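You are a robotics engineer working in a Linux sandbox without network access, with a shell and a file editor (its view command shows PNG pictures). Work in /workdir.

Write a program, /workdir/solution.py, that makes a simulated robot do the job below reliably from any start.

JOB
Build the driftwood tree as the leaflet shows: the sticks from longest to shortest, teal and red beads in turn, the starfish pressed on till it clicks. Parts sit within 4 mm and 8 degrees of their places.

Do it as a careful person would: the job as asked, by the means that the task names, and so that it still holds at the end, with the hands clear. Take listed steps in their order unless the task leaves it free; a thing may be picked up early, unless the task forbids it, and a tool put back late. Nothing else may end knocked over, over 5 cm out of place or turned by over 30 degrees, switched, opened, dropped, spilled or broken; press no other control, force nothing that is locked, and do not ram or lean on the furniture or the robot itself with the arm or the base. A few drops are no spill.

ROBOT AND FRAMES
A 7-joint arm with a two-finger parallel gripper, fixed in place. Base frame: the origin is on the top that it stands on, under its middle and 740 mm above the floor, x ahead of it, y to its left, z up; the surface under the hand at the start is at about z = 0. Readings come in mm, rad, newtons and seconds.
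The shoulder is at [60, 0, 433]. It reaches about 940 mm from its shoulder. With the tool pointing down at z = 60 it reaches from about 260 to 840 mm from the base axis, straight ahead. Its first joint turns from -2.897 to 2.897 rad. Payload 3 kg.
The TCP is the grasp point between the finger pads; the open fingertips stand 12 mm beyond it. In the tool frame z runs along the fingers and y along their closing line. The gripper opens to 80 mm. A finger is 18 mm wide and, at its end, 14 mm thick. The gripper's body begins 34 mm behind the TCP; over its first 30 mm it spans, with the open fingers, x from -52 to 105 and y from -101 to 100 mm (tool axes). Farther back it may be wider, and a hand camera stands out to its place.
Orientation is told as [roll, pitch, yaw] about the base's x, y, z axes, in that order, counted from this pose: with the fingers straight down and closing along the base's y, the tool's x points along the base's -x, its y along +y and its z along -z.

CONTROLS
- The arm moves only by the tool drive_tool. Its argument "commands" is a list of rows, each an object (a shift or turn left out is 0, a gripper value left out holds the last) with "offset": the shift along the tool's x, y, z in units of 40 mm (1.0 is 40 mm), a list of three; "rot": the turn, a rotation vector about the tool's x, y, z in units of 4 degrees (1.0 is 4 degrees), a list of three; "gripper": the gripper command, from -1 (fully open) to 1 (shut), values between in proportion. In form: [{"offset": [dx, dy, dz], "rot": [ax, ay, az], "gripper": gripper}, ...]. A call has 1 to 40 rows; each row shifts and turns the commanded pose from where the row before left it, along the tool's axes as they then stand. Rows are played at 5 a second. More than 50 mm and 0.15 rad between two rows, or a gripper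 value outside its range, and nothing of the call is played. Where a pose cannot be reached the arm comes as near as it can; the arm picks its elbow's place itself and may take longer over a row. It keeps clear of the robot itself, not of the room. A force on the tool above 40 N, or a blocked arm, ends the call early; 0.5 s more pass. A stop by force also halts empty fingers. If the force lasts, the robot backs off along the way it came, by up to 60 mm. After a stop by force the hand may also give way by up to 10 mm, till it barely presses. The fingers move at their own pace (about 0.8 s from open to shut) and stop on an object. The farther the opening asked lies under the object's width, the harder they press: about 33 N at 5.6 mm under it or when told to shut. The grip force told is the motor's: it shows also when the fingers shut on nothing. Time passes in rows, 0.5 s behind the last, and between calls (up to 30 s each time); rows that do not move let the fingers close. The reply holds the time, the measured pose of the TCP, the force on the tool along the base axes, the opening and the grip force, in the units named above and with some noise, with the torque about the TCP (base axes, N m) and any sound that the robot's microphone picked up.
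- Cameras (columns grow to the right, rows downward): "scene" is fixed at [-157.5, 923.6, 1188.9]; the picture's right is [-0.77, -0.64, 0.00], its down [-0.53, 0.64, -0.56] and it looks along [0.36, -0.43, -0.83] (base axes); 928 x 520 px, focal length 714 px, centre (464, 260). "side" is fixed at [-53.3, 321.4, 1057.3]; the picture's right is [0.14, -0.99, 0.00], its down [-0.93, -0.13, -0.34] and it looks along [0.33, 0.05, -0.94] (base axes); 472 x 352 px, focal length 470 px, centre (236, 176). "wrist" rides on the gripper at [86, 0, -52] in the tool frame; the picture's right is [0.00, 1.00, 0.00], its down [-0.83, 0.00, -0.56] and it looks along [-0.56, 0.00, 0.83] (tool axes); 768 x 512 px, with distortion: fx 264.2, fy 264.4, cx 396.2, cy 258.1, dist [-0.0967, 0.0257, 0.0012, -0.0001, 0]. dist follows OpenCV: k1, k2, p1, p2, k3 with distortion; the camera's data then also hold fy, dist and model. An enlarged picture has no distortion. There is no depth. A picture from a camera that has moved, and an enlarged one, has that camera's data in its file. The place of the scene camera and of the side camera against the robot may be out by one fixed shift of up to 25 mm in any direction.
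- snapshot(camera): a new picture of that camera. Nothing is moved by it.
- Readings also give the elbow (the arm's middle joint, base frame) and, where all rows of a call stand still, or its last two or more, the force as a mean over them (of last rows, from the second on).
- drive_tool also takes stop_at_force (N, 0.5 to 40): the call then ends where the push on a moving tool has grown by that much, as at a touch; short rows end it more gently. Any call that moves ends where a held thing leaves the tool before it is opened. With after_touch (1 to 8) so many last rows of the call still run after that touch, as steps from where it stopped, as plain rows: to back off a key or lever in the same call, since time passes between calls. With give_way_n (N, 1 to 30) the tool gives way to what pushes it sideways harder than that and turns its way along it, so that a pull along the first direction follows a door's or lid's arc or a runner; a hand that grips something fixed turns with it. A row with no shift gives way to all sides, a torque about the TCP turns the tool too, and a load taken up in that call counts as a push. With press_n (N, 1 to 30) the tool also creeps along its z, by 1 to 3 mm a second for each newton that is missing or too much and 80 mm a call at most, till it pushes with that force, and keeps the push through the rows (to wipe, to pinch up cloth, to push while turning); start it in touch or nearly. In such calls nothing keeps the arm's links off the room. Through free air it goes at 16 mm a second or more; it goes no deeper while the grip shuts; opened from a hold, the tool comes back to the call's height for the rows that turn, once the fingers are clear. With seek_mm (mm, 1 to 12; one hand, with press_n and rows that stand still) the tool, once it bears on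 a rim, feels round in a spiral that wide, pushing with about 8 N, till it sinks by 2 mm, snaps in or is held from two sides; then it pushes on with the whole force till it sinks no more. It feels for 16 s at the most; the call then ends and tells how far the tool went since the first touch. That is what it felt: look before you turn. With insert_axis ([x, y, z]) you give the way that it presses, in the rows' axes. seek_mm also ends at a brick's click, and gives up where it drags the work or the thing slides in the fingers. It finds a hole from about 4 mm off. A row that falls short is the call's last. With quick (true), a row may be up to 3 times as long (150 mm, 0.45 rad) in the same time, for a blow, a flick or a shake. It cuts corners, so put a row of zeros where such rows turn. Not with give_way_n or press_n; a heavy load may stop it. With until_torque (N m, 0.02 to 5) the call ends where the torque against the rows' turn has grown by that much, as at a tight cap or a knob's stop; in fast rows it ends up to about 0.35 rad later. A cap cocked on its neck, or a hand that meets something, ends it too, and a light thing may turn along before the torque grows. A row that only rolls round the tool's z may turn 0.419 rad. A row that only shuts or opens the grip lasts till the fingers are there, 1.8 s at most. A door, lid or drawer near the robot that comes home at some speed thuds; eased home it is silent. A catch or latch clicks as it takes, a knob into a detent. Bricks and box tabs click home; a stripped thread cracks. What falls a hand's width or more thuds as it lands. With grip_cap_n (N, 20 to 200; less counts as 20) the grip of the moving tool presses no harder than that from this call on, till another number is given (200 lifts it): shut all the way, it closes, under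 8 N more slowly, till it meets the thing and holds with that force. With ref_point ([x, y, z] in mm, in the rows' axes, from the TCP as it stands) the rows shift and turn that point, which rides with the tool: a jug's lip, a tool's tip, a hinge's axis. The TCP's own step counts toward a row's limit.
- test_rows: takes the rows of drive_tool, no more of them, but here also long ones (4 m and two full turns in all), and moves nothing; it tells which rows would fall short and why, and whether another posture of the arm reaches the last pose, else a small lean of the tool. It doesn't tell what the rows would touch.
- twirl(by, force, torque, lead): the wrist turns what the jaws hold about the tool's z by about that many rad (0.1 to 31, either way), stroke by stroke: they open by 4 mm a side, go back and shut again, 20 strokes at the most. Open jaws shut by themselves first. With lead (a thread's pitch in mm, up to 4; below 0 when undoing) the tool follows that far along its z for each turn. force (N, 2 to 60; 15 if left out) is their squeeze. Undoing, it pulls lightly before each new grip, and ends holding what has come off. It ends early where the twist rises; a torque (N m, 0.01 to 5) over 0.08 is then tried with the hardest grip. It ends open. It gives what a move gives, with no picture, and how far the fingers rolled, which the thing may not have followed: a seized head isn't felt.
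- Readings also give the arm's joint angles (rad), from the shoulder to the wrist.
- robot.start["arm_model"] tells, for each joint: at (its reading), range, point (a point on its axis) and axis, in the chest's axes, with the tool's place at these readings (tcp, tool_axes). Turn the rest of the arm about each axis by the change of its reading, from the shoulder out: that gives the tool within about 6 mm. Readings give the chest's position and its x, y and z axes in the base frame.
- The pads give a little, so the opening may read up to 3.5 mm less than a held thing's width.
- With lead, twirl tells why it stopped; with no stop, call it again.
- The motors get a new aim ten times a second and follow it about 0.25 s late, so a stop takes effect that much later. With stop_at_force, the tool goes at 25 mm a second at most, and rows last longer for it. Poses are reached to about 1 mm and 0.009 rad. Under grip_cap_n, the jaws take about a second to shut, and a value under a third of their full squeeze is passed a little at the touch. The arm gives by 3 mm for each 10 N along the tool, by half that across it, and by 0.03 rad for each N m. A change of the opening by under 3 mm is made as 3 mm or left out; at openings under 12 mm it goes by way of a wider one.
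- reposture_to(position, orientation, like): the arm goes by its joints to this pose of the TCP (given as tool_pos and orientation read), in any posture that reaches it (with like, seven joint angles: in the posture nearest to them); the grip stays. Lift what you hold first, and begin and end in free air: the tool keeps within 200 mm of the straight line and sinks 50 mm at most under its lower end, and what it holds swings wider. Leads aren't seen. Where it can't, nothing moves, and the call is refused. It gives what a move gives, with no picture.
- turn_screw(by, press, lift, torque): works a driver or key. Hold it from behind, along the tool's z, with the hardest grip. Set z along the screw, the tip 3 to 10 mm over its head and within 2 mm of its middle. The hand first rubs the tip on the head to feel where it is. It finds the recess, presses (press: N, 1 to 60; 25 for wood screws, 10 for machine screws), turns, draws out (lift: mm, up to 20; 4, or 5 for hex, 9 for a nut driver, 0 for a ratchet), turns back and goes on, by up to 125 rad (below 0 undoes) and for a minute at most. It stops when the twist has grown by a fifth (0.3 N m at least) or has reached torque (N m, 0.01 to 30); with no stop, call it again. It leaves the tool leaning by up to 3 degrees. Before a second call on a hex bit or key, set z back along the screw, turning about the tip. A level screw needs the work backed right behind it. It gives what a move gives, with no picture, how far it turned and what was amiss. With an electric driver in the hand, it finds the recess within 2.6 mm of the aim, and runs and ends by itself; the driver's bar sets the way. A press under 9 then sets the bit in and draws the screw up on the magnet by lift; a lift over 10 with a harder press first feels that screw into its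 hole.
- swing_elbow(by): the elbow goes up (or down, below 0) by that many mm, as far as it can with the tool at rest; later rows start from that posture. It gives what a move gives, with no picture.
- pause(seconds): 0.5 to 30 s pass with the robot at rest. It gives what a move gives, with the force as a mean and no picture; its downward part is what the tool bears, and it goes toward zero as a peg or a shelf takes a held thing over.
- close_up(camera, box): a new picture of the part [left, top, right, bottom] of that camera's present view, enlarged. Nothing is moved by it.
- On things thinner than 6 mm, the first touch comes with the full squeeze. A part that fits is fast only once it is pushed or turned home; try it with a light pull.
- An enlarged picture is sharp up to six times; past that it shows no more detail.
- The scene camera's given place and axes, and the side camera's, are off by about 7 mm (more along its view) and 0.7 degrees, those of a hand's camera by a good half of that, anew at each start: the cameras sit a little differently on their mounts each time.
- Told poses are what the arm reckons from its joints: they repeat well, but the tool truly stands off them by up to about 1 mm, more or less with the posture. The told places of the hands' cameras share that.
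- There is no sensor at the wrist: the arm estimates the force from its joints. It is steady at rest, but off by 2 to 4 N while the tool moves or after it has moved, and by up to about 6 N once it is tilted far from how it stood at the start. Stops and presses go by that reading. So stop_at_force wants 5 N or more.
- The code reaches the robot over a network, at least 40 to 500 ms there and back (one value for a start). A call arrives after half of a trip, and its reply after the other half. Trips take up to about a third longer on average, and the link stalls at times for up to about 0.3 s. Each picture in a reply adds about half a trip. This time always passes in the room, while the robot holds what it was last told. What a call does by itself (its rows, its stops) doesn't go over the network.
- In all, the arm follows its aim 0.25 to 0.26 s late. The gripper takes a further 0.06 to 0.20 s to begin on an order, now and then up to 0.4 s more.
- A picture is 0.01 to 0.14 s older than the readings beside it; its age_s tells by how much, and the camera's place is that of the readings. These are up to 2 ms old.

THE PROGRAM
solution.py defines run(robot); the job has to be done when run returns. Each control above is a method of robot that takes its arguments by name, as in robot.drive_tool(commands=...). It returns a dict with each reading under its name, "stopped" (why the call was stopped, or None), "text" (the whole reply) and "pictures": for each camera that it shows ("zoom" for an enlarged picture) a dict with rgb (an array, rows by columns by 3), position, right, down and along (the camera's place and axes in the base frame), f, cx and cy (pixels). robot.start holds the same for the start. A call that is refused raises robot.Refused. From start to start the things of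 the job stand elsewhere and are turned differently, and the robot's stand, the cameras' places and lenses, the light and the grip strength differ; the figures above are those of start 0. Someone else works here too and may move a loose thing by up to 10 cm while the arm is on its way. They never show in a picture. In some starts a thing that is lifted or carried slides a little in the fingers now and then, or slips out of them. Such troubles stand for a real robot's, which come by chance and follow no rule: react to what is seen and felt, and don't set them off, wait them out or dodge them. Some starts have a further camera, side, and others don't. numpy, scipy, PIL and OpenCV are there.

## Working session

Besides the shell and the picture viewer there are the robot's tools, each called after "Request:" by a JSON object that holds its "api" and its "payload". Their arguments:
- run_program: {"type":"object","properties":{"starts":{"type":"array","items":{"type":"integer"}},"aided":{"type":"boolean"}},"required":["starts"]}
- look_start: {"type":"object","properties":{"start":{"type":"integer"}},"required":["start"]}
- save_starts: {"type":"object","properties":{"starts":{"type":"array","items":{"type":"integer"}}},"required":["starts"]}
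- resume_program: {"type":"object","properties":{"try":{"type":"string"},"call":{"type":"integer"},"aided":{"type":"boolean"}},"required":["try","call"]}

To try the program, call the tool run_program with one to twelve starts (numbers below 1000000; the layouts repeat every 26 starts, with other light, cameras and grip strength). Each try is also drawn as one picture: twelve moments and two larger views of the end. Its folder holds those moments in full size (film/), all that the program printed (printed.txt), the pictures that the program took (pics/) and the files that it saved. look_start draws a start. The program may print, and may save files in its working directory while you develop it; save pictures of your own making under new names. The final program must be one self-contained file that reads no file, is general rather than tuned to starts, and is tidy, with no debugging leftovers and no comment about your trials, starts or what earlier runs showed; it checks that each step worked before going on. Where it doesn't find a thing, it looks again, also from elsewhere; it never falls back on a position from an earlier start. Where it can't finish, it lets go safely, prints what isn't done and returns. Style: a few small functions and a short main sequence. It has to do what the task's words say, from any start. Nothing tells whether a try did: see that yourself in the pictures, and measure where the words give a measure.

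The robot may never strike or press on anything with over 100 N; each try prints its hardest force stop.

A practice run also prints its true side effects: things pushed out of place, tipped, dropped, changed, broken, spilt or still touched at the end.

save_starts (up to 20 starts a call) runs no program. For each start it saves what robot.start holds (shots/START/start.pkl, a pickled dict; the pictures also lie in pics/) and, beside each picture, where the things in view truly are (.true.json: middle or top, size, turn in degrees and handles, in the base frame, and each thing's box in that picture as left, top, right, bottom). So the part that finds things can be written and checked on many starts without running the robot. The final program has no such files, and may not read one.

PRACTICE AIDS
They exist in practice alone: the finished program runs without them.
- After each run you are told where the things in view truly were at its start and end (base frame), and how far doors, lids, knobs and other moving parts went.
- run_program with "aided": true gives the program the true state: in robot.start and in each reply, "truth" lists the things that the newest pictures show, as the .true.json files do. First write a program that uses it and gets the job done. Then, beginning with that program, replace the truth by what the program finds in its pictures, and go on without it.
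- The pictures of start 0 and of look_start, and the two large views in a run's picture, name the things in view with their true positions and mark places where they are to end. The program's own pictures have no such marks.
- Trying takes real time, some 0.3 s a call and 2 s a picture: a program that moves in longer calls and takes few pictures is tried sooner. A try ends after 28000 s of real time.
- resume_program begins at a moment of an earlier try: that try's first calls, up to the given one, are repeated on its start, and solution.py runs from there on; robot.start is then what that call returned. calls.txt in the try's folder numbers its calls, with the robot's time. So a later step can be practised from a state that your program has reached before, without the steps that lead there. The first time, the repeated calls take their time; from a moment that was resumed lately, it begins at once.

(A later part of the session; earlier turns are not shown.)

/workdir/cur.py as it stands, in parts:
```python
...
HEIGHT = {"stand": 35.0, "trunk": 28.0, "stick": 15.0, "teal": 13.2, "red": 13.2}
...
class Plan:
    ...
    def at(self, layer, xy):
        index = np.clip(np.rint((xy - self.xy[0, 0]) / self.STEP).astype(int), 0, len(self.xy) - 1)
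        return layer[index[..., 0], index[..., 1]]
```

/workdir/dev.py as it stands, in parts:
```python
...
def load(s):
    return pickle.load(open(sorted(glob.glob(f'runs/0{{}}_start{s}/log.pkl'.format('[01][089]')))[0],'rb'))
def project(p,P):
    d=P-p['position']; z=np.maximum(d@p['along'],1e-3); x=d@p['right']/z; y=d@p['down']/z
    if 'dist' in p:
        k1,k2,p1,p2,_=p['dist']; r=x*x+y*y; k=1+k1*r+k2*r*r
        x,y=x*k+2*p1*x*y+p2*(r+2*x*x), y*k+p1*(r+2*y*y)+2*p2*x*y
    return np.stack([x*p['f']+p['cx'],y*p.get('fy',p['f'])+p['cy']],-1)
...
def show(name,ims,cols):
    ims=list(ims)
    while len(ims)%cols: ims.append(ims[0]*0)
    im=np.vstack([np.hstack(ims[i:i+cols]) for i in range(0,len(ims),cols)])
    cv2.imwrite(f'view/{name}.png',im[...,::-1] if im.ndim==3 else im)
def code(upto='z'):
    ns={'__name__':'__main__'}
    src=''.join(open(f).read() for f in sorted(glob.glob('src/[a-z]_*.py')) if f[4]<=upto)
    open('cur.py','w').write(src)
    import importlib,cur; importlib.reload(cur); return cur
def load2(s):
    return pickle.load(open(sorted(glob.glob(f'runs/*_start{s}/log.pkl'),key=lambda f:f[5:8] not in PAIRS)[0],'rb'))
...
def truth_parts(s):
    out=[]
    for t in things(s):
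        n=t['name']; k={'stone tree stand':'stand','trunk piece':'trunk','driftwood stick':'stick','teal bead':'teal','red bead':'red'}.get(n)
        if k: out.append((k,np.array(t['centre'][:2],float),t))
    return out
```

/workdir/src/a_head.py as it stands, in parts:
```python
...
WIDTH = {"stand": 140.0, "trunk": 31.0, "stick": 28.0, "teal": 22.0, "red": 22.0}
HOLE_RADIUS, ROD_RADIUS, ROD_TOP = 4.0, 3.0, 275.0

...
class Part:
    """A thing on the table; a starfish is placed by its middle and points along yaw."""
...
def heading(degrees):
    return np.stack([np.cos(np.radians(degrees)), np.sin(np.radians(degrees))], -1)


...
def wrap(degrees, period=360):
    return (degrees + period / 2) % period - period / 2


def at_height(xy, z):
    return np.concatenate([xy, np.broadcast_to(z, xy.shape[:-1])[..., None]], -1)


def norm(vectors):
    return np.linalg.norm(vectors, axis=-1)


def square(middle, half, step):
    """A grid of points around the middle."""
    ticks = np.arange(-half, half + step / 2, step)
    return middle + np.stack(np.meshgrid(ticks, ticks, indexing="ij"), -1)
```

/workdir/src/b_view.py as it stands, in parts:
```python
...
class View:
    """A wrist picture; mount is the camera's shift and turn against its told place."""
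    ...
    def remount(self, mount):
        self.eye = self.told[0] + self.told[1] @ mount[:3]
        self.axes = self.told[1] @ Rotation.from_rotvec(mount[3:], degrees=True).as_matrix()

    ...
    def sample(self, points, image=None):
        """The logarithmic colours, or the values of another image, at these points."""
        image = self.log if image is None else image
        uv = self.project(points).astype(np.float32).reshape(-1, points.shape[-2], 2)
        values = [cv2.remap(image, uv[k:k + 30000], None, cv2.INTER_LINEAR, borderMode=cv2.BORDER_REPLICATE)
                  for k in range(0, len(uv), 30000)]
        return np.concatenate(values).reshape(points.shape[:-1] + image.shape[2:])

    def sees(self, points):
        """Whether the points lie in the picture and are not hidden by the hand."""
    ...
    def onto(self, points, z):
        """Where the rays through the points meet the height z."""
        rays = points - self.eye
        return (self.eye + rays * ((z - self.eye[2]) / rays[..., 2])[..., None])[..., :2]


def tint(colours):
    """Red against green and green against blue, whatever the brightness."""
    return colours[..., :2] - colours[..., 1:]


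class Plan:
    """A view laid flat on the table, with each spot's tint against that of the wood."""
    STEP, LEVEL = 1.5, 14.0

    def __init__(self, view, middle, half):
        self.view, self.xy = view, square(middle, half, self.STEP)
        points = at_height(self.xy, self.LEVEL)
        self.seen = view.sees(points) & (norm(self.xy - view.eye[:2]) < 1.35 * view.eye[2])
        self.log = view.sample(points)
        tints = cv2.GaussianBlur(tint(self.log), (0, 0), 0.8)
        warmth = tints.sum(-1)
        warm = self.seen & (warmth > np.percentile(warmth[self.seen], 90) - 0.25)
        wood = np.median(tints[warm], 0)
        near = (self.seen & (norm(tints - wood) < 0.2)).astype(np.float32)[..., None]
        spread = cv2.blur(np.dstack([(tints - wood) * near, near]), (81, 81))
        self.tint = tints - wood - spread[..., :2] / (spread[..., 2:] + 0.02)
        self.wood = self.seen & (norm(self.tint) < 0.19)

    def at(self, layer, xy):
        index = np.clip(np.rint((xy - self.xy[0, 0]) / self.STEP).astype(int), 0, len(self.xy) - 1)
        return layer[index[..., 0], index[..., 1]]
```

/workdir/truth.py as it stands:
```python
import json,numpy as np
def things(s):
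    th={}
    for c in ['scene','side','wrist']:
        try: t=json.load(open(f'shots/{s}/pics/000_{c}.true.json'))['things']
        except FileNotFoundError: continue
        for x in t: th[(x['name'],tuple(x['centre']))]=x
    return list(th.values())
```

View /workdir/view/a.png

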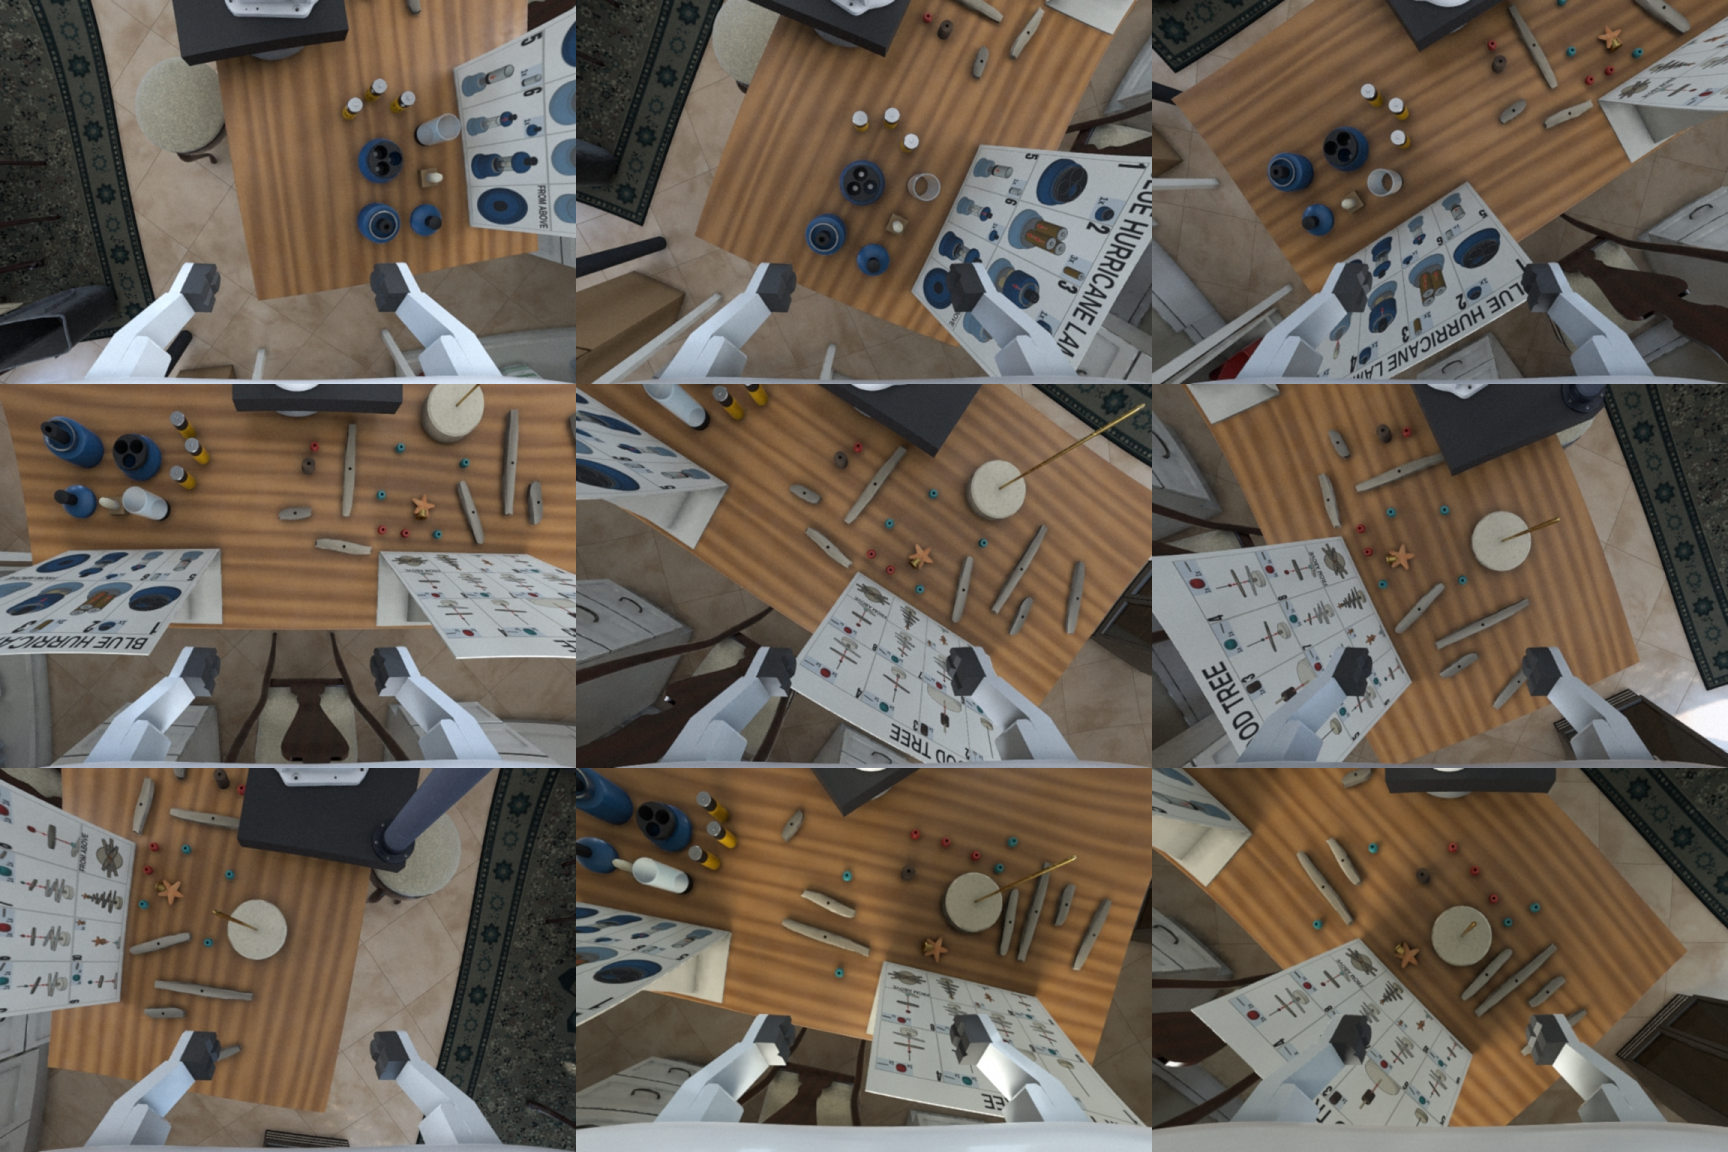

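```bash
cd /workdir && cat > t.py <<'E'
from dev import *
import sys
C=code('b')
rows=[]
for s in range(12):
    for k,(r,p) in enumerate(load2(s)[::2]):
        v=C.View(p,80,np.zeros(6)); P=C.Plan(v,v.eye[:2],600)
        lum=P.log.mean(-1)
        ring=C.heading(np.arange(0,360,30))
        for kind,xy,t in truth_parts(s):
            if kind=='stand': continue
            pt=np.r_[xy,C.HEIGHT[kind]]; c=v.onto(pt,14)
            if np.abs(c-v.eye[:2]).max()>590 or not P.at(P.seen,c): continue
            g=C.square(c,9,1.5).reshape(-1,2)
            sm=cv2.GaussianBlur(lum,(0,0),0.8)
            R=P.at(sm,g[:,None]+7*ring); resp=np.sort(R,1)[:,2]-P.at(sm,g)
            b=g[resp.argmax()]
            T=P.at(P.tint,b+7*ring); far=b+21*ring
            w=P.at(P.wood,far)
            woodl=np.median(P.at(lum,C.square(b,45,3))[P.at(P.wood,C.square(b,45,3))])
            rows.append((kind,s,k,resp.max(),*np.median(T,0),np.median(P.at(lum,b+7*ring))-woodl,w.mean(),np.linalg.norm(b-c),np.linalg.norm(c-v.eye[:2])))
import pickle; pickle.dump(rows,open('rows.pkl','wb'))
for kind in('stick','trunk','teal','red'):
    A=np.array([r[3:] for r in rows if r[0]==kind and r[-1]<400]); print(kind,len(A))
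    print(np.round(np.nanpercentile(A,[2,10,50,90,98],axis=0),2))
E
time python3 t.py
```

```text
stick 236
[[ 6.8000e-01 -2.8000e-01 -3.4000e-01  1.2000e-01  3.3000e-01  1.5000e+00
   5.7710e+01]
 [ 9.4000e-01 -2.7000e-01 -3.2000e-01  1.8000e-01  3.3000e-01  2.1200e+00
   1.2471e+02]
 [ 1.3400e+00 -2.5000e-01 -2.8000e-01  3.5000e-01  5.0000e-01  4.7400e+00
   2.6267e+02]
 [ 1.9100e+00 -2.3000e-01 -2.4000e-01  5.3000e-01  5.8000e-01  9.1200e+00
   3.7487e+02]
 [ 2.1200e+00 -2.2000e-01 -2.1000e-01  6.8000e-01  6.7000e-01  1.0820e+01
   3.9327e+02]]
trunk 39
[[ 8.0000e-01 -1.5000e-01 -2.7000e-01 -4.3000e-01  7.5000e-01  2.1200e+00
   7.4160e+01]
 [ 9.6000e-01 -1.5000e-01 -2.5000e-01 -4.1000e-01  7.5000e-01  2.1200e+00
   1.1887e+02]
 [ 1.3500e+00 -1.4000e-01 -2.2000e-01 -3.7000e-01  8.3000e-01  4.7400e+00
   2.5777e+02]
 [ 1.6400e+00 -1.2000e-01 -2.0000e-01 -3.1000e-01  1.0000e+00  9.0200e+00
   3.5504e+02]
 [ 1.8000e+00 -1.2000e-01 -1.8000e-01 -2.9000e-01  1.0000e+00  9.7100e+00
   3.8928e+02]]
teal 161
[[ 9.1000e-01 -9.8000e-01 -4.4000e-01 -1.0000e-02  9.2000e-01  1.5000e+00
   4.9920e+01]
 [ 1.0300e+00 -9.3000e-01 -4.2000e-01  2.0000e-02  1.0000e+00  3.0000e+00
   9.2650e+01]
 [ 1.3300e+00 -8.3000e-01 -3.7000e-01  8.0000e-02  1.0000e+00  4.7400e+00
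   2.3148e+02]
 [ 1.6000e+00 -7.4000e-01 -3.4000e-01  1.5000e-01  1.0000e+00  8.7500e+00
   3.6514e+02]
 [ 1.7900e+00 -6.8000e-01 -3.2000e-01  1.8000e-01  1.0000e+00  1.0060e+01
   3.8903e+02]]
red 121
[[ 8.6000e-01  3.9000e-01 -3.0000e-01 -2.3000e-01  9.5000e-01  1.5000e+00
   4.4570e+01]
 [ 1.1000e+00  4.1000e-01 -2.8000e-01 -1.8000e-01  1.0000e+00  2.1200e+00
   1.1791e+02]
 [ 1.3300e+00  4.8000e-01 -2.5000e-01 -1.1000e-01  1.0000e+00  4.7400e+00
   2.3656e+02]
 [ 1.5600e+00  5.3000e-01 -2.1000e-01 -3.0000e-02  1.0000e+00  8.7500e+00
   3.7070e+02]
 [ 1.6800e+00  5.6000e-01 -1.8000e-01  1.0000e-02  1.0000e+00  9.5600e+00
   3.9534e+02]]
real	0m39.866s
user	0m37.165s
sys	0m2.970s
```

```bash
cd /workdir && python3 - <<'E'
s=open('src/b_view.py').read()
i=s.index('def tint(')
s=s[:i]+'''def tint(colours):
    """Red against green, green against blue, and a little of the brightness."""
    return colours @ np.float32([[1, 0, 0.1], [-1, 1, 0.1], [0, -1, 0.1]])


class Plan:
    """A view laid flat on the table, with each spot's tint against that of the wood."""
    STEP, LEVEL = 1.5, 14.0

    def __init__(self, view):
        reach = 1.25 * view.eye[2] + 60
        self.view, self.xy = view, square(view.eye[:2], reach, self.STEP)
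        points = at_height(self.xy, self.LEVEL)
        self.seen = view.sees(points) & (norm(self.xy - view.eye[:2]) < reach)
        self.log = view.sample(points)
        tints = cv2.GaussianBlur(tint(self.log), (0, 0), 0.7)
        warmth = tints[..., :2].sum(-1)
        wood = np.median(tints[self.seen & (warmth > np.percentile(warmth[self.seen], 92) - 0.25)], 0)
        near = np.float32(self.seen & (norm((tints - wood)[..., :2]) < 0.2))[..., None]
        spread = cv2.blur(np.dstack([(tints - wood) * near, near]), (61, 61))
        self.tint = tints - wood - spread[..., :3] / (spread[..., 3:] + 0.02)
        self.wood = self.seen & (norm(self.tint[..., :2]) < 0.19)

    def at(self, layer, xy):
        index = np.clip(np.rint((xy - self.xy[0, 0]) / self.STEP).astype(int), 0, len(self.xy) - 1)
        return layer[index[..., 0], index[..., 1]]


'''
open('src/b_view.py','w').write(s)
s=open('src/a_head.py').read()
s=s.replace('HOLE_RADIUS,','''TINT = {"stick": (-0.25, -0.28, 0.1), "trunk": (-0.14, -0.22, -0.11),
        "teal": (-0.83, -0.37, 0.02), "red": (0.48, -0.25, -0.03)}
HOLE_RADIUS,''',1)
open('src/a_head.py','w').write(s)
E
cat > src/c_parts.py <<'E'
# ---------------------------------------------------------------- finding the parts

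def dark_spots(plan):
    """The middles of all spots that are dark like a hole."""
    light = cv2.GaussianBlur(plan.log.mean(-1), (0, 0), 0.8)
    steps = np.rint(heading(np.arange(0, 360, 30)) * 7 / plan.STEP).astype(int)
    depth = np.sort([np.roll(light, step, (0, 1)) for step in steps], 0)[2] - light
    peaks = (depth == ndimage.maximum_filter(depth, 9)) & (depth > 0.5) & plan.seen
    for xy in plan.xy[peaks & (cv2.blur(np.float32(plan.wood), (41, 41)) > 0.2)]:
        patch = square(xy, 6, plan.STEP)
        weight = np.maximum(plan.at(depth, patch) - 0.4 * plan.at(depth, xy), 0)
        yield np.tensordot(weight, patch) / weight.sum()


def stick_at(plan, xy):
    """Direction and length of the stick that has its hole here, or None."""
    yaws, out = np.arange(0, 360, 2), np.arange(9, 150, 1.5)
    along, across = heading(yaws)[:, None, None], heading(yaws + 90)[:, None, None]
    strips = xy + along * out[:, None, None] + across * np.array([-5, 0, 5])[:, None]
    grey = (norm(plan.at(plan.tint, strips)[..., :2] - TINT["stick"][:2]) < 0.19) & plan.at(plan.seen, strips)
    share = ndimage.uniform_filter1d(grey.mean(-1), 5, axis=1)
    run = np.cumprod(share > 0.3, 1)
    both = (run * share).sum(1).reshape(2, -1)
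    best = np.argmax(ndimage.gaussian_filter1d(both.min(0) + 0.3 * both.max(0), 1.5, mode="wrap"))
    ends = out[0] + 1.5 * run.sum(1)[[best, best + 90]]
    flanks = xy + along[best] * np.linspace(-1, 1, 15)[:, None, None] * ends.min() + across[best] * [[-22], [22]]
    if ends.min() < 30 or plan.at(plan.wood, flanks).mean() < 0.5:
        return None
    return yaws[best], 2 * ends.min() if np.ptp(ends) < 12 else 0


def parts_in(plan):
    """The trunk, beads and sticks that a picture shows; a length of 0 is not known."""
    ring, found = heading(np.arange(0, 360, 20)), []
    for xy in dark_spots(plan):
        tints = plan.at(plan.tint, xy + 7 * ring)
        misfit = {kind: np.median(norm(tints - TINT[kind])) / norm(np.array(TINT[kind])) for kind in TINT}
        kind = min(misfit, key=misfit.get)
        if misfit[kind] > 0.5:
            continue
        if kind == "stick":
            shape = stick_at(plan, xy)
        else:
            shape = (0, 0) if plan.at(plan.wood, xy + (WIDTH[kind] / 2 + 10) * ring).mean() > 0.5 else None
        if shape:
            found.append(Part(kind, plan.view.onto(at_height(xy, plan.LEVEL), HEIGHT[kind]), *shape))
    return found


E
cat > t.py <<'E'
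from dev import *
import sys,pickle,time
C=code('c')
for s in range(12):
    T=[t for t in truth_parts(s) if t[0]!='stand']; cnt=np.zeros(len(T),int); fp=[]; L=[[] for t in T]; Y=[]
    t0=time.time()
    for k,(r,p) in enumerate(load2(s)):
        v=C.View(p,80,np.zeros(6)); P=C.Plan(v)
        for q in C.parts_in(P):
            d=[np.linalg.norm(q.xy-t[1]) for t in T]; i=np.argmin(d)
            if d[i]<16 and T[i][0]==q.kind:
                cnt[i]+=1
                if q.kind=='stick':
                    Y.append(C.wrap(q.yaw-T[i][2]['yaw'],180))
                    if q.length: L[i].append(q.length-T[i][2]['size'][0])
            else: fp.append((k,q.kind,tuple(int(x) for x in q.xy),int(d[i])))
    print(s,cnt,'yaw',np.round(np.percentile(Y,[0,50,100])),'len',[ (int(min(l)),int(np.median(l)),int(max(l))) if l else None for l,t in zip(L,T) if t[0]=='stick'],'FP',fp,round(time.time()-t0))
E
time python3 t.py
```

```text
0 [10  5 12 10 12  7  8 10 12 10 10  5  8 10 12] yaw [-4.  1. 10.] len [(-3, 3, 3), None, (-6, -6, -3), (-3, 3, 3), (0, 3, 3), (-3, 3, 3), (0, 3, 6)] FP [(8, 'stick', (50, 787), 225), (8, 'stick', (506, 332), 86)] 10
1 [10  8 10 10 11  3 10  8 10 12  8  8 10 10  8] yaw [-7.  2.  7.] len [(0, 3, 6), (3, 4, 6), (0, 0, 0), (3, 3, 6), (0, 0, 3), (-6, 3, 3), (0, 0, 3)] FP [] 9
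2 [10  8 10 10  8  4 12  9 12 12 10  8  8 10  8] yaw [-7.  2.  9.] len [(-15, 1, 6), (-6, -3, -3), (-3, -3, 3), (-6, 3, 6), (-3, 3, 6), (0, 3, 6), (0, 3, 6)] FP [(0, 'trunk', (-105, -261), 453), (4, 'stick', (508, 250), 79), (6, 'stick', (508, 251), 79), (6, 'stick', (553, 570), 230), (7, 'stick', (508, 250), 79), (7, 'stick', (549, 556), 225), (7, 'stick', (554, 565), 230), (8, 'stick', (132, 831), 200), (8, 'stick', (142, 779), 154), (8, 'stick', (509, 248), 80), (9, 'stick', (509, 247), 81), (9, 'stick', (568, 533), 244)] 9
3 [10  7 10 10  8  4  9  8 10 10 10  5  8 10  6] yaw [-6.  1.  7.] len [(-72, 6, 6), (6, 7, 9), (-18, 3, 3), (0, 3, 6), (3, 3, 6), (0, 1, 6), (3, 6, 6)] FP [(0, 'teal', (384, -32), 17), (1, 'teal', (383, -31), 17), (2, 'trunk', (-95, -286), 357), (2, 'teal', (518, 124), 18), (3, 'teal', (517, 123), 17), (4, 'teal', (336, 285), 16), (4, 'red', (426, 366), 17), (5, 'red', (425, 366), 17), (5, 'stick', (592, -201), 275), (6, 'teal', (186, 509), 17), (6, 'stick', (291, 589), 16), (7, 'teal', (186, 508), 16), (8, 'stick', (266, 456), 81), (8, 'stick', (269, 451), 82), (9, 'stick', (213, 861), 198), (9, 'stick', (221, 861), 197)] 10
4 [ 8 10  8  4  7 10  4  8 10  3  8 10  9  4  8] yaw [-6.  0.  7.] len [(-3, 0, 3), (3, 3, 3), (-6, -1, 3), (0, 3, 3), (3, 3, 3), (0, 3, 3), (-3, 0, 0)] FP [(2, 'stick', (521, -119), 130), (3, 'stick', (517, -121), 129), (4, 'stick', (77, -451), 172), (4, 'stick', (82, -448), 170)] 11
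5 [10  8 12 10 12  6  9 10 10 10 12  6 10 10 12] yaw [-7.  1.  7.] len [(3, 9, 12), (6, 6, 6), (-3, 3, 3), (0, 6, 6), (0, 3, 6), (3, 4, 6), (0, 3, 6)] FP [(0, 'stick', (312, -561), 209), (1, 'stick', (302, -560), 210), (4, 'stick', (808, 38), 108), (4, 'stick', (819, 41), 112), (5, 'stick', (806, 32), 112), (5, 'stick', (815, 34), 115), (6, 'stick', (709, 616), 264), (6, 'stick', (808, 0), 144), (7, 'stick', (456, -276), 124), (12, 'stick', (461, 766), 460)] 12
6 [ 5 10  8  5  9 10  8 10  3  4  8 10  7  6 12] yaw [-7.  1.  7.] len [(3, 4, 6), (0, 0, 0), (-3, -1, 3), (3, 4, 6), (0, 1, 3), (3, 6, 9), (0, 3, 6)] FP [(0, 'trunk', (-105, -612), 281), (2, 'stick', (577, -10), 146), (3, 'stick', (570, -13), 139), (4, 'stick', (540, -39), 105), (8, 'stick', (27, 679), 702)] 11
7 [11  8 11  8 10  6 11 10 12  5  7  8 12  5  6] yaw [-5. -1.  8.] len [(0, 3, 3), (-9, 0, 3), (0, 4, 6), (0, 3, 3), (-6, 3, 3), (0, 4, 6), (0, 0, 0)] FP [(2, 'teal', (392, 115), 16), (2, 'trunk', (456, 132), 16), (2, 'teal', (522, 165), 18), (8, 'stick', (143, 517), 168), (9, 'stick', (145, 512), 164), (10, 'stick', (468, 237), 96), (11, 'stick', (468, 240), 98)] 10
8 [12 10 12 10 10  5 10 11 12 10 10  9 12  6 10] yaw [-7. -1.  8.] len [(-6, 6, 9), (0, 1, 6), (-6, 3, 3), (3, 6, 6), (0, 3, 6), (3, 6, 9), (3, 4, 6)] FP [(6, 'stick', (834, 21), 278), (7, 'stick', (834, 14), 284)] 12
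9 [10  5 12 12 10  5 12 11 12 10  7 12 13 10 12] yaw [-7.  0.  9.] len [(0, 1, 6), (3, 6, 6), None, (-21, 3, 6), (3, 3, 6), (0, 3, 6), (0, 3, 6)] FP [] 11
10 [ 6 10 12  8  9  6  8 10  8  6 10  8  7  6  8] yaw [-5.  1.  6.] len [(-3, -3, 3), (-6, 0, 3), (-15, 0, 0), (0, 3, 3), (-3, 0, 0), (-3, 3, 6), (0, 0, 3)] FP [(2, 'stick', (810, -216), 222), (2, 'stick', (810, -157), 230), (3, 'stick', (820, -130), 245), (7, 'stick', (149, 121), 320), (8, 'trunk', (227, 265), 458)] 10
11 [12 10 12 10 10  8 10 10 12 10 12  6 12  8 10] yaw [-6.  2. 17.] len [(-3, 3, 6), (0, 1, 3), (-6, 0, 0), (0, 3, 6), (0, 3, 3), (6, 6, 6), (3, 3, 3)] FP [(5, 'stick', (775, 72), 177), (6, 'stick', (412, -214), 66), (6, 'stick', (765, 38), 197), (7, 'stick', (412, -216), 65), (7, 'stick', (758, 35), 196), (7, 'stick', (765, 32), 202)] 10
real	2m7.201s
user	1m56.478s
sys	0m9.979s
```

```bash
cd /workdir && sed -i 's/depth = np.sort(\[np.roll(light, step, (0, 1)) for step in steps\], 0)\[2\] - light/depth = np.min([np.roll(light, step, (0, 1)) for step in steps], 0) - light/; s/(depth > 0.5)/(depth > 0.4)/' src/c_parts.py && cat > t.py <<'E'
from dev import *
import sys,pickle,time
from multiprocessing import Pool
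C=code('c')
def job(s):
    T=[t for t in truth_parts(s) if t[0]!='stand']; cnt=np.zeros(len(T),int); fp=[]; obs=[]
    V=[]
    for k,(r,p) in enumerate(load2(s)):
        v=C.View(p,80,np.zeros(6)); P=C.Plan(v); V.append(v)
        for q in C.parts_in(P):
            d=[np.linalg.norm(q.xy-t[1]) for t in T]; i=np.argmin(d)
            if d[i]<22 and T[i][0]==q.kind:
                cnt[i]+=1; obs.append((k,v.project(np.r_[q.xy,C.HEIGHT[q.kind]]),np.r_[T[i][1],C.HEIGHT[q.kind]]))
            else: fp.append((k,q.kind,tuple(int(x) for x in q.xy),int(q.length)))
    def res(m):
        for v in V: v.remount(m[:6])
        return np.concatenate([(V[k].project(P)-[396,258])*(1+m[6]*(len(m)>6) if len(m)>6 else 1)+[396,258]-uv for k,uv,P in obs])
    a=C.least_squares(res,np.zeros(6),loss='soft_l1',f_scale=.5); b=C.least_squares(res,np.zeros(7),loss='soft_l1',f_scale=.5)
    return f"{s} {cnt} FP {fp}\n   {np.round(a.x,2)} rms {a.fun.std():.2f} | {np.round(b.x[:6],2)} {b.x[6]:.4f} rms {b.fun.std():.2f}"
cv2.setNumThreads(1)
with Pool(2) as p:
    for r in p.imap(job,range(12)): print(r)
E
time OMP_NUM_THREADS=1 python3 t.py
```

```text
0 [10  5 12 10 12  7  8 10 12 10 10  5  8 10 12] FP []
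   [ 0.46 -2.14 -5.13 -0.13  0.29  0.05] rms 0.23 | [ 0.44 -1.74 -0.03 -0.08  0.29  0.05] -0.0097 rms 0.22
1 [10  8 10 10 11  3 10  8 10 12  8  8 10 10  8] FP []
   [-0.12 -5.99  2.41 -0.28  0.28 -0.08] rms 0.19 | [-0.14 -5.9   3.94 -0.27  0.28 -0.08] -0.0030 rms 0.19
2 [10  8 10 10  8  4 12  9 12 12 10  8  8 10  8] FP [(4, 'stick', (508, 251), 300), (6, 'stick', (508, 250), 300), (8, 'stick', (508, 248), 300), (9, 'stick', (510, 248), 300)]
   [ 0.06 -3.03  0.38  0.55  0.12 -0.09] rms 0.29 | [ 0.07 -2.99  1.26  0.55  0.12 -0.09] -0.0017 rms 0.29
3 [10  8 12 10 10  4 10  8 10 10 12  5  8 10  8] FP []
   [-2.01  0.26  6.13 -0.45 -0.14 -0.43] rms 0.25 | [-2.01  0.3   6.44 -0.45 -0.14 -0.43] -0.0006 rms 0.25
4 [ 8 10  8  4  7 10  4  8 10  3  8 10  9  4  8] FP [(4, 'stick', (493, -146), 0)]
   [-0.06  2.17 -2.94  0.09  0.58 -0.09] rms 0.20 | [-0.07  2.16 -3.03  0.09  0.58 -0.09] 0.0002 rms 0.20
5 [10  8 12 10 12  6  9 10 10 10 12  6 10 10 12] FP [(12, 'stick', (461, 766), 120)]
   [-2.41  0.09  6.57 -0.11  0.3   0.09] rms 0.27 | [-2.42 -0.29  2.83 -0.15  0.3   0.09] 0.0072 rms 0.26
6 [ 5 10  8  5  9 10  8 10  3  4  8 10  7  6 12] FP []
   [-1.5   2.41  3.64  0.08 -0.02 -0.07] rms 0.25 | [-1.54  2.22 -0.79  0.06 -0.02 -0.07] 0.0085 rms 0.24
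7 [12  8 12  8 10  6 12 10 12  5  7  8 12  5  6] FP []
   [ 2.31  4.21 -1.02  0.25  0.35  0.46] rms 0.44 | [ 2.31  4.22 -0.91  0.25  0.35  0.46] -0.0002 rms 0.44
8 [12 10 12 10 10  5 10 11 12 10 10  9 12  6 10] FP []
   [ 0.61  4.6   5.57  0.06 -0.29  0.34] rms 0.25 | [ 0.6   4.85  8.07  0.09 -0.29  0.34] -0.0048 rms 0.25
9 [10  5 12 12 10  5 12 10 12 10  7 12 12 10 12] FP []
   [-4.02 -2.07 -0.02 -0.28 -0.    0.2 ] rms 0.20 | [-4.05 -2.17 -1.48 -0.3   0.    0.2 ] 0.0028 rms 0.20
10 [ 6 10 12  8  9  6  8 10  8  6 10  8  7  6  8] FP []
   [ 3.73 -2.69 -2.83  0.03 -0.19  0.26] rms 0.26 | [ 3.76 -2.61 -1.98  0.04 -0.2   0.26] -0.0016 rms 0.26
11 [12 10 12 10 10  8 10 10 12 10 12  6 12  8 10] FP []
   [ 2.43  2.71 -1.26  0.   -0.32  0.01] rms 0.23 | [ 2.43  3.06  5.03  0.04 -0.32  0.01] -0.0120 rms 0.22
real	1m7.144s
user	1m57.468s
sys	0m8.510s
```

```bash
cd /workdir && cat >> src/c_parts.py <<'E'
def stand_in(plan):
    """The stone as a pale disc with wood around it, or None."""
    grey = np.float32(plan.seen & (norm(plan.tint - TINT["stick"]) < 0.2))[::2, ::2]
    size = (plan.view.eye[2] - plan.LEVEL) / (plan.view.eye[2] - HEIGHT["stand"])
    radius = norm(square(0, 105 * size, 2 * plan.STEP)) / size
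    disc, rim, ring = (np.float32(mask / mask.sum()) for mask in
                       (radius < 66, (radius > 70) & (radius < 76), (radius > 85) & (radius < 100)))
    wood = cv2.filter2D(np.float32(plan.wood[::2, ::2]), -1, ring)
    score = (cv2.filter2D(grey, -1, disc) - 0.3 * cv2.filter2D(grey, -1, rim)) * (wood > 0.45)
    xy = plan.xy[::2, ::2].reshape(-1, 2)[score.argmax()]
    return Part("stand", plan.view.onto(at_height(xy, plan.LEVEL), HEIGHT["stand"])) if score.max() > 0.7 else None


def relief(left, right):
    """Points above the table, from two views that lie side by side."""
    base, focal = right.eye - left.eye, 240
    along = left.axes[:, 2] - base * (left.axes[:, 2] @ base) / (base @ base)
    axes = np.stack([base, np.cross(along, base), along])
    v, u = np.mgrid[-270:270, -480:420] / focal
    rays = np.dstack([u, v, np.ones_like(u)]) @ (axes / norm(axes)[:, None])
    images = [np.uint8(np.clip(view.sample(view.eye + 100 * rays) * 70 - 140, 0, 255)) for view in (left, right)]
    matcher = cv2.StereoSGBM_create(0, 80, 5, 600, 4800, 1, 63, 15, 120, 1, cv2.STEREO_SGBM_MODE_HH)
    shift = matcher.compute(*images) / 16
    points = left.eye + rays * (focal * norm(base) / np.maximum(shift, 1))[..., None]
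    return points[(points[..., 2] > 35) & (points[..., 2] < 340) & left.sees(points) & right.sees(points)]


E
cat > t.py <<'E'
from dev import *
import sys,pickle,time
from multiprocessing import Pool
C=code('c')
def job(s):
    V=[C.View(p,80,np.zeros(6)) for r,p in load2(s)]
    P=[C.Plan(v) for v in V]
    st=[t[1] for t in truth_parts(s) if t[0]=='stand'][0]
    S=[C.stand_in(p) for p in P]
    txt=f"{s} {[tuple(int(x) for x in q.xy-st) for q in S if q]}"
    t=time.time()
    pts=np.concatenate([C.relief(a,b) for a,b in zip(V[::2],V[1::2])]); txt+=f' {time.time()-t:.1f} {len(pts)}'
    votes=sum(p.at(p.wood,p.view.onto(pts,14)).astype(int) for p in P)
    ims=[]
    for Q in (pts,pts[votes<2]):
        H=np.zeros((300,450)); ij=((Q[:,:2]+[200,900])/4).astype(int); ok=((ij>=0)&(ij<[300,450])).all(1)
        np.maximum.at(H,tuple(ij[ok].T),Q[ok,2]); im=cv2.applyColorMap(np.uint8(H*255/340),cv2.COLORMAP_JET)[...,::-1].copy()
        for k,xy,t in truth_parts(s): cv2.circle(im,(int((xy[1]+900)/4),int((xy[0]+200)/4)),2,(255,255,255),-1)
        ims.append(im)
    return txt,ims
cv2.setNumThreads(1)
out=[]
with Pool(2) as p:
    for r,ims in p.imap(job,range(0,12,2)): print(r); out+=ims
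show('a',out,4)
E
time OMP_NUM_THREADS=1 python3 t.py
```

```text
0 [(8, -33), (9, -31), (7, -11), (7, -8), (5, -3), (6, -3), (1, 2), (0, 4), (0, 5), (0, 4)] 5.9 357008
2 [(215, -585), (239, -195), (278, -200), (13, -31), (14, -30), (14, -17), (11, -3), (9, 2), (8, 4), (3, 8), (4, 7), (3, 3), (2, 6)] 4.7 366768
4 [(-8, 2), (-5, 1), (-2, 2), (0, 1), (-1, 0), (-2, 0), (-2, -3), (17, 22), (367, 228), (420, 233), (284, 614)] 5.1 232267
6 [(5, 4), (-12, -2), (0, 1), (0, 3), (-1, 3), (0, 5), (-2, 2), (-2, 2), (0, 30), (-2, 33), (173, 235), (168, 236)] 4.1 256970
8 [(-988, -618), (67, -265), (-10, -6), (74, -260), (-4, -1), (-3, 3), (-5, 3), (-2, 3), (-4, 9), (0, -3), (0, -5), (3, -5), (-451, 252), (-292, 413)] 4.1 312241
10 [(-6, 0), (-6, 0), (-1, -3), (0, -2), (4, 0), (7, 0), (8, 2), (9, 2), (14, 34), (9, 8), (354, 605)] 4.1 223995
real	0m43.677s
user	1m15.564s
sys	0m8.625s
```

View /workdir/view/a.png

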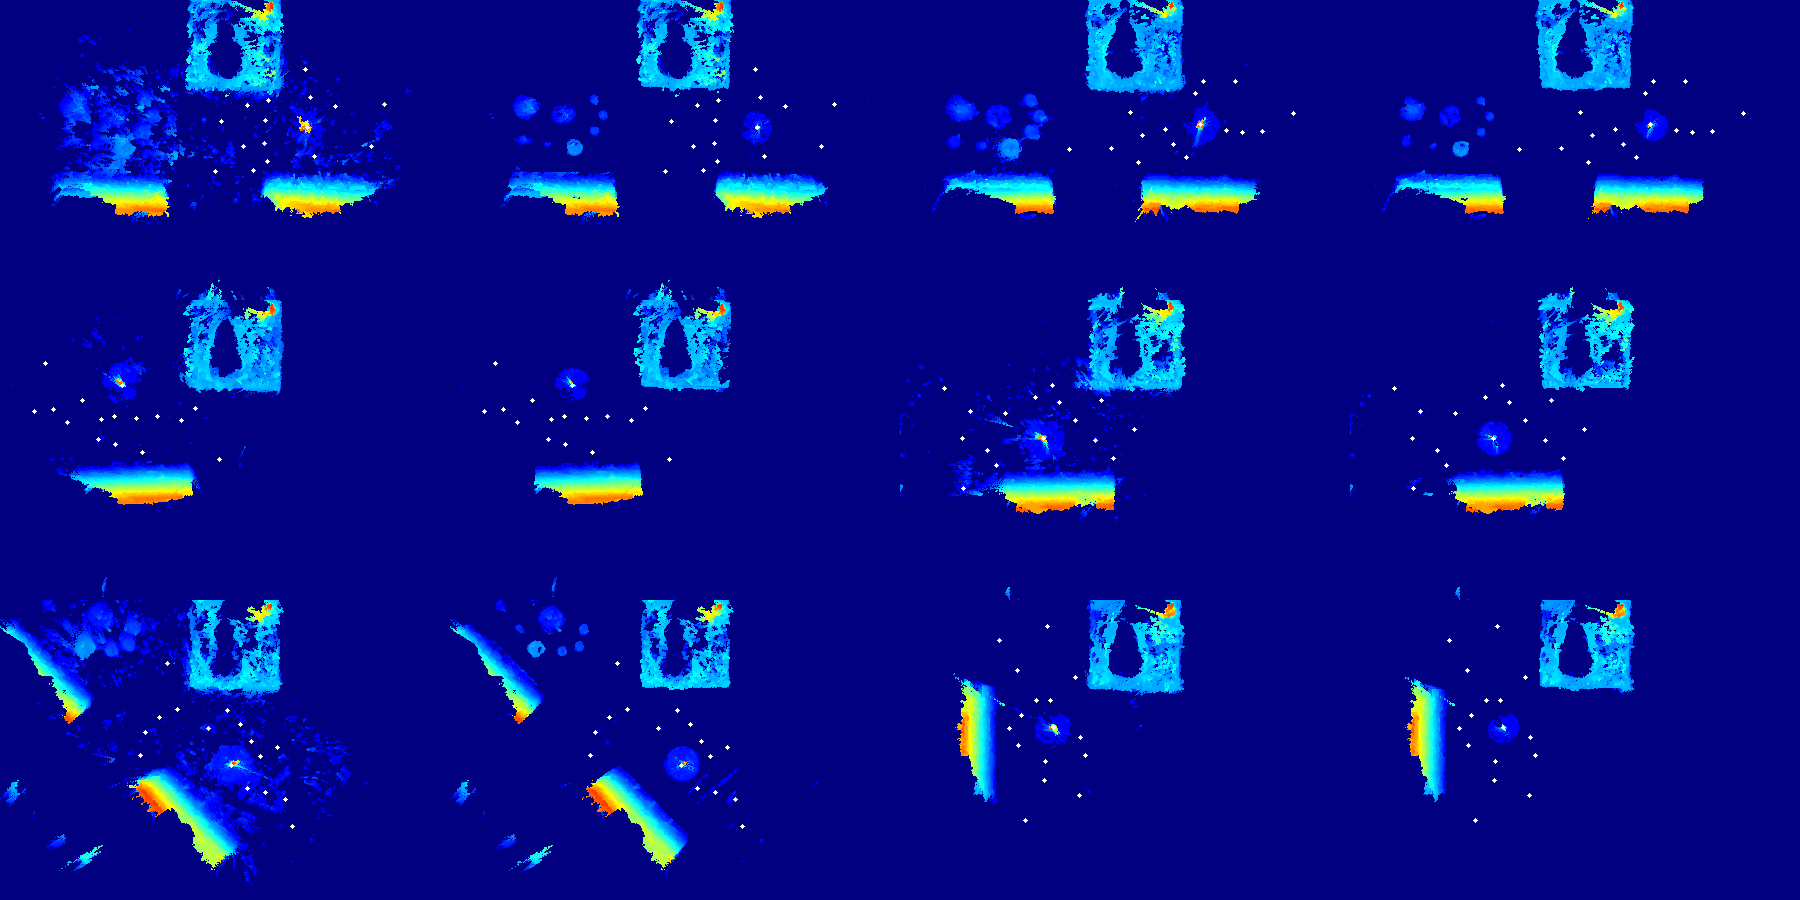

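```bash
cd /workdir && cat > t.py <<'E'
from dev import *
C=code('c')
# upright star of start 15 on vertical planes, lying star of start 0 on horizontal planes
L=pickle.load(open('runs/009_start15/log.pkl','rb'))
V=[C.View(p,80,np.zeros(6)) for r,p in L]
def ray(v,uv):
    p=v.picture; d=v.axes@np.array([(uv[0]*768/600-p['cx'])/p['f'],(uv[1]*768/600-p['cy'])/p['f'],1]); return v.eye,d/np.linalg.norm(d)
def tri(rs):
    A=sum(np.eye(3)-np.outer(d,d) for e,d in rs); b=sum((np.eye(3)-np.outer(d,d))@e for e,d in rs); return np.linalg.solve(A,b)
# mount from bead holes
T=truth_parts(15)
print([(k,xy) for k,xy,t in T if np.linalg.norm(xy-[480,140])<130])
ims=[]
for v in V: ims.append(v.picture['rgb'])
L0=pickle.load(open('runs/009_start0/log.pkl','rb'))
ims.append(L0[1][1]['rgb'])
show('a',ims,2)
E
python3 t.py
```

```text
[('trunk', array([582., 164.])), ('red', array([457.,  46.])), ('red', array([409., 184.])), ('teal', array([548., 101.]))]
```

View /workdir/view/a.png

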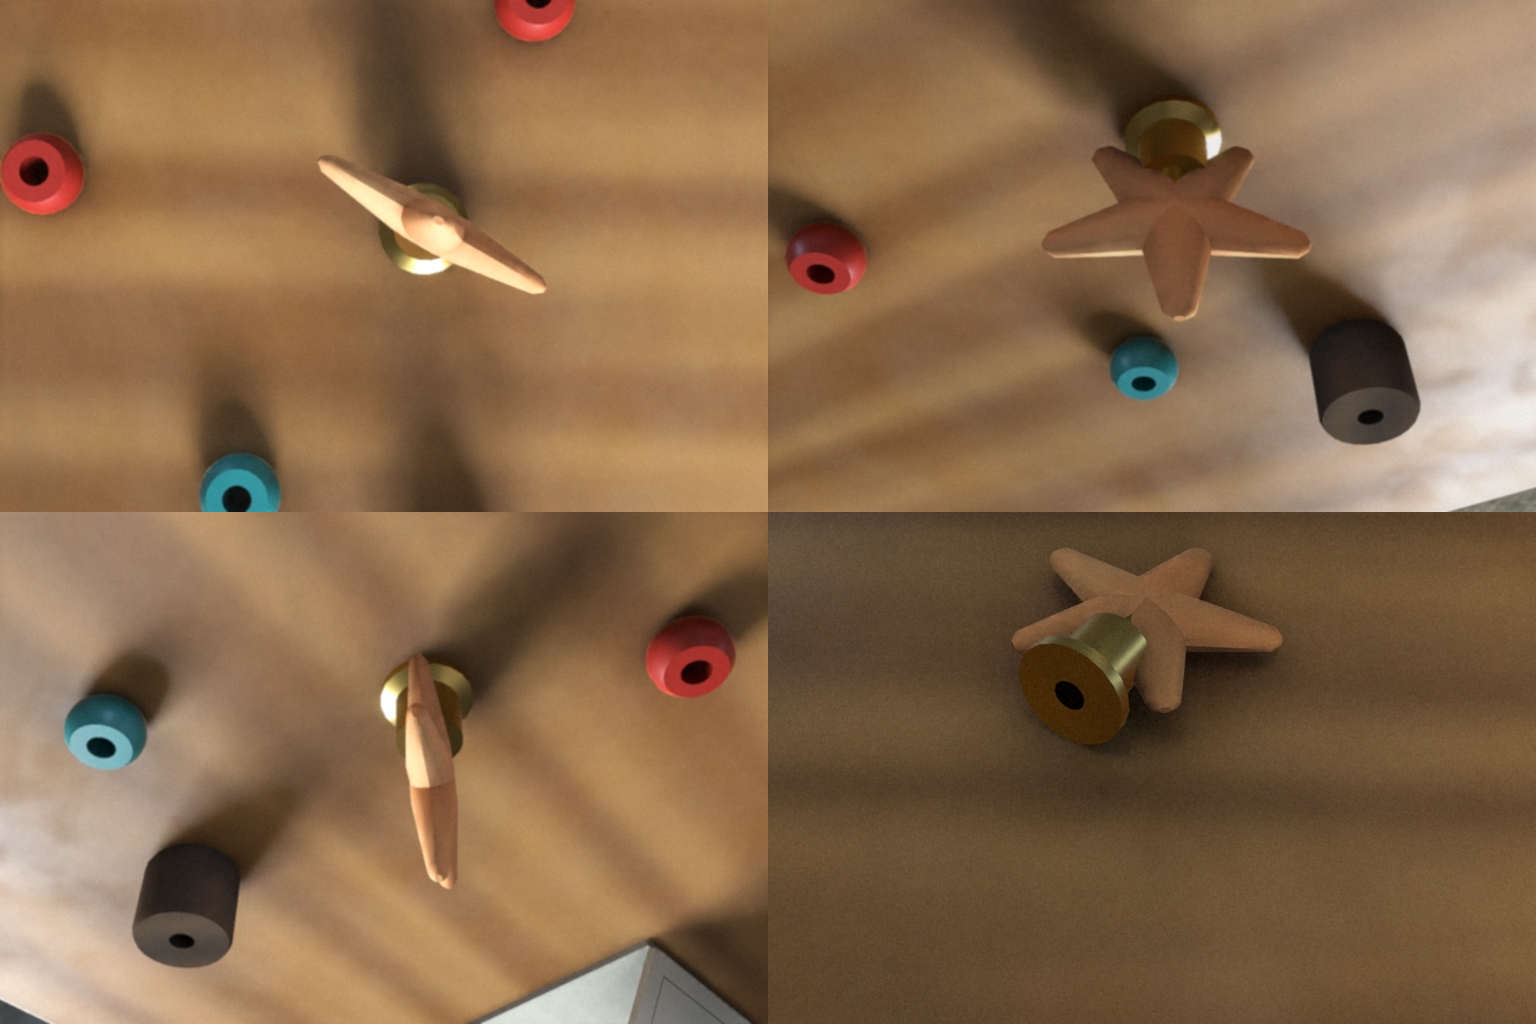

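```bash
cd /workdir && cat >> dev.py <<'E'
def true_mount(C,s,pics):
    T=[t for t in truth_parts(s) if t[0]!='stand']; V=[C.View(p,80,np.zeros(6)) for r,p in pics]; obs=[]
    for v in V:
        for q in C.parts_in(C.Plan(v)):
            d=[np.linalg.norm(q.xy-t[1]) for t in T]; i=np.argmin(d)
            if d[i]<22 and T[i][0]==q.kind: obs.append((v,v.project(np.r_[q.xy,C.HEIGHT[q.kind]]),np.r_[T[i][1],C.HEIGHT[q.kind]]))
    def res(m):
        for v in V: v.remount(m)
        return np.concatenate([v.project(P)-uv for v,uv,P in obs])
    return C.least_squares(res,np.zeros(6),loss='soft_l1',f_scale=.5).x
def ray(v,uv):
    p=v.picture; d=v.axes@np.array([(uv[0]+.5-p['cx'])/p['f'],(uv[1]+.5-p['cy'])/p['f'],1]); return v.eye,d/np.linalg.norm(d)
def tri(rs):
    A=sum(np.eye(3)-np.outer(d,d) for e,d in rs); b=sum((np.eye(3)-np.outer(d,d))@e for e,d in rs); return np.linalg.solve(A,b)
E
cat > t.py <<'E'
from dev import *
C=code('c')
m=true_mount(C,15,load(15)[0]); m0=true_mount(C,0,load(0)[0]); print(m,m0)
V=[C.View(p,80,m) for r,p in pickle.load(open('runs/009_start15/log.pkl','rb'))]
a=tri([ray(V[0],(320,160)),ray(V[1],(1043-768,245)),ray(V[2],(417,658-512))]); b=tri([ray(V[0],(545,291)),ray(V[1],(1310-768,246))]); t=tri([ray(V[0],(438,220)),ray(V[1],(1179-768,318))])
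print(a,b,t,np.linalg.norm(a-b))
u=(b-a)*[1,1,0]; u/=np.linalg.norm(u); c=(a+b)/2*[1,1,0]; n=np.cross(u,C.UP)
g=np.arange(-45,45,0.125); X,Z=np.meshgrid(g,g[::-1]+35)
def grid(im):
    im=np.uint8(np.clip(np.exp(im)*1.2,0,255)).copy(); im[::40,::4]=255; im[::4,::40]=255; return im
ims=[grid(V[1].sample(c+X[...,None]*u+Z[...,None]*C.UP))]
ims.append(grid(V[0].sample(c+X[...,None]*u+(Z[...,None]-35)*n+C.UP*45)))
W=[C.View(p,80,m0) for r,p in pickle.load(open('runs/009_start0/log.pkl','rb'))[:3]]
sc=768/600
print('hole',tri([ray(W[0],(236*sc,138*sc)),ray(W[1],(1069-768,695-512))]))
for x,y in(((187,76),(1013,640)),((312,149),(1165,710)),((416,56),(1282,638))): print('tip',tri([ray(W[0],np.array(x)*sc),ray(W[1],np.array(y)-[768,512])]))
print('mid',tri([ray(W[0],(297*sc,27*sc)),ray(W[1],(1146-768,598-512))]))
show('a',ims,2)
E
python3 t.py
```

```text
[-0.17282313  0.55401778 -5.48242389  0.23420993  0.48471077  0.25717357] [-0.17787677 -1.87825178 -5.12707536 -0.08503725  0.34935339  0.09497831]
[456.73668796 123.45917913  36.9196441 ] [489.25483894 180.09786361  44.56069584] [472.97876666 152.92299004  67.82819143] 65.75527654756584
hole [ 232.22841851 -160.55657951   14.36549237]
tip [ 216.20469074 -173.41384529   14.36933437]
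tip [ 235.00685602 -140.51395357   12.6472416 ]
tip [ 210.01525629 -112.7053859     8.41049665]
mid [ 203.79479946 -144.35525287   15.18232937]
```

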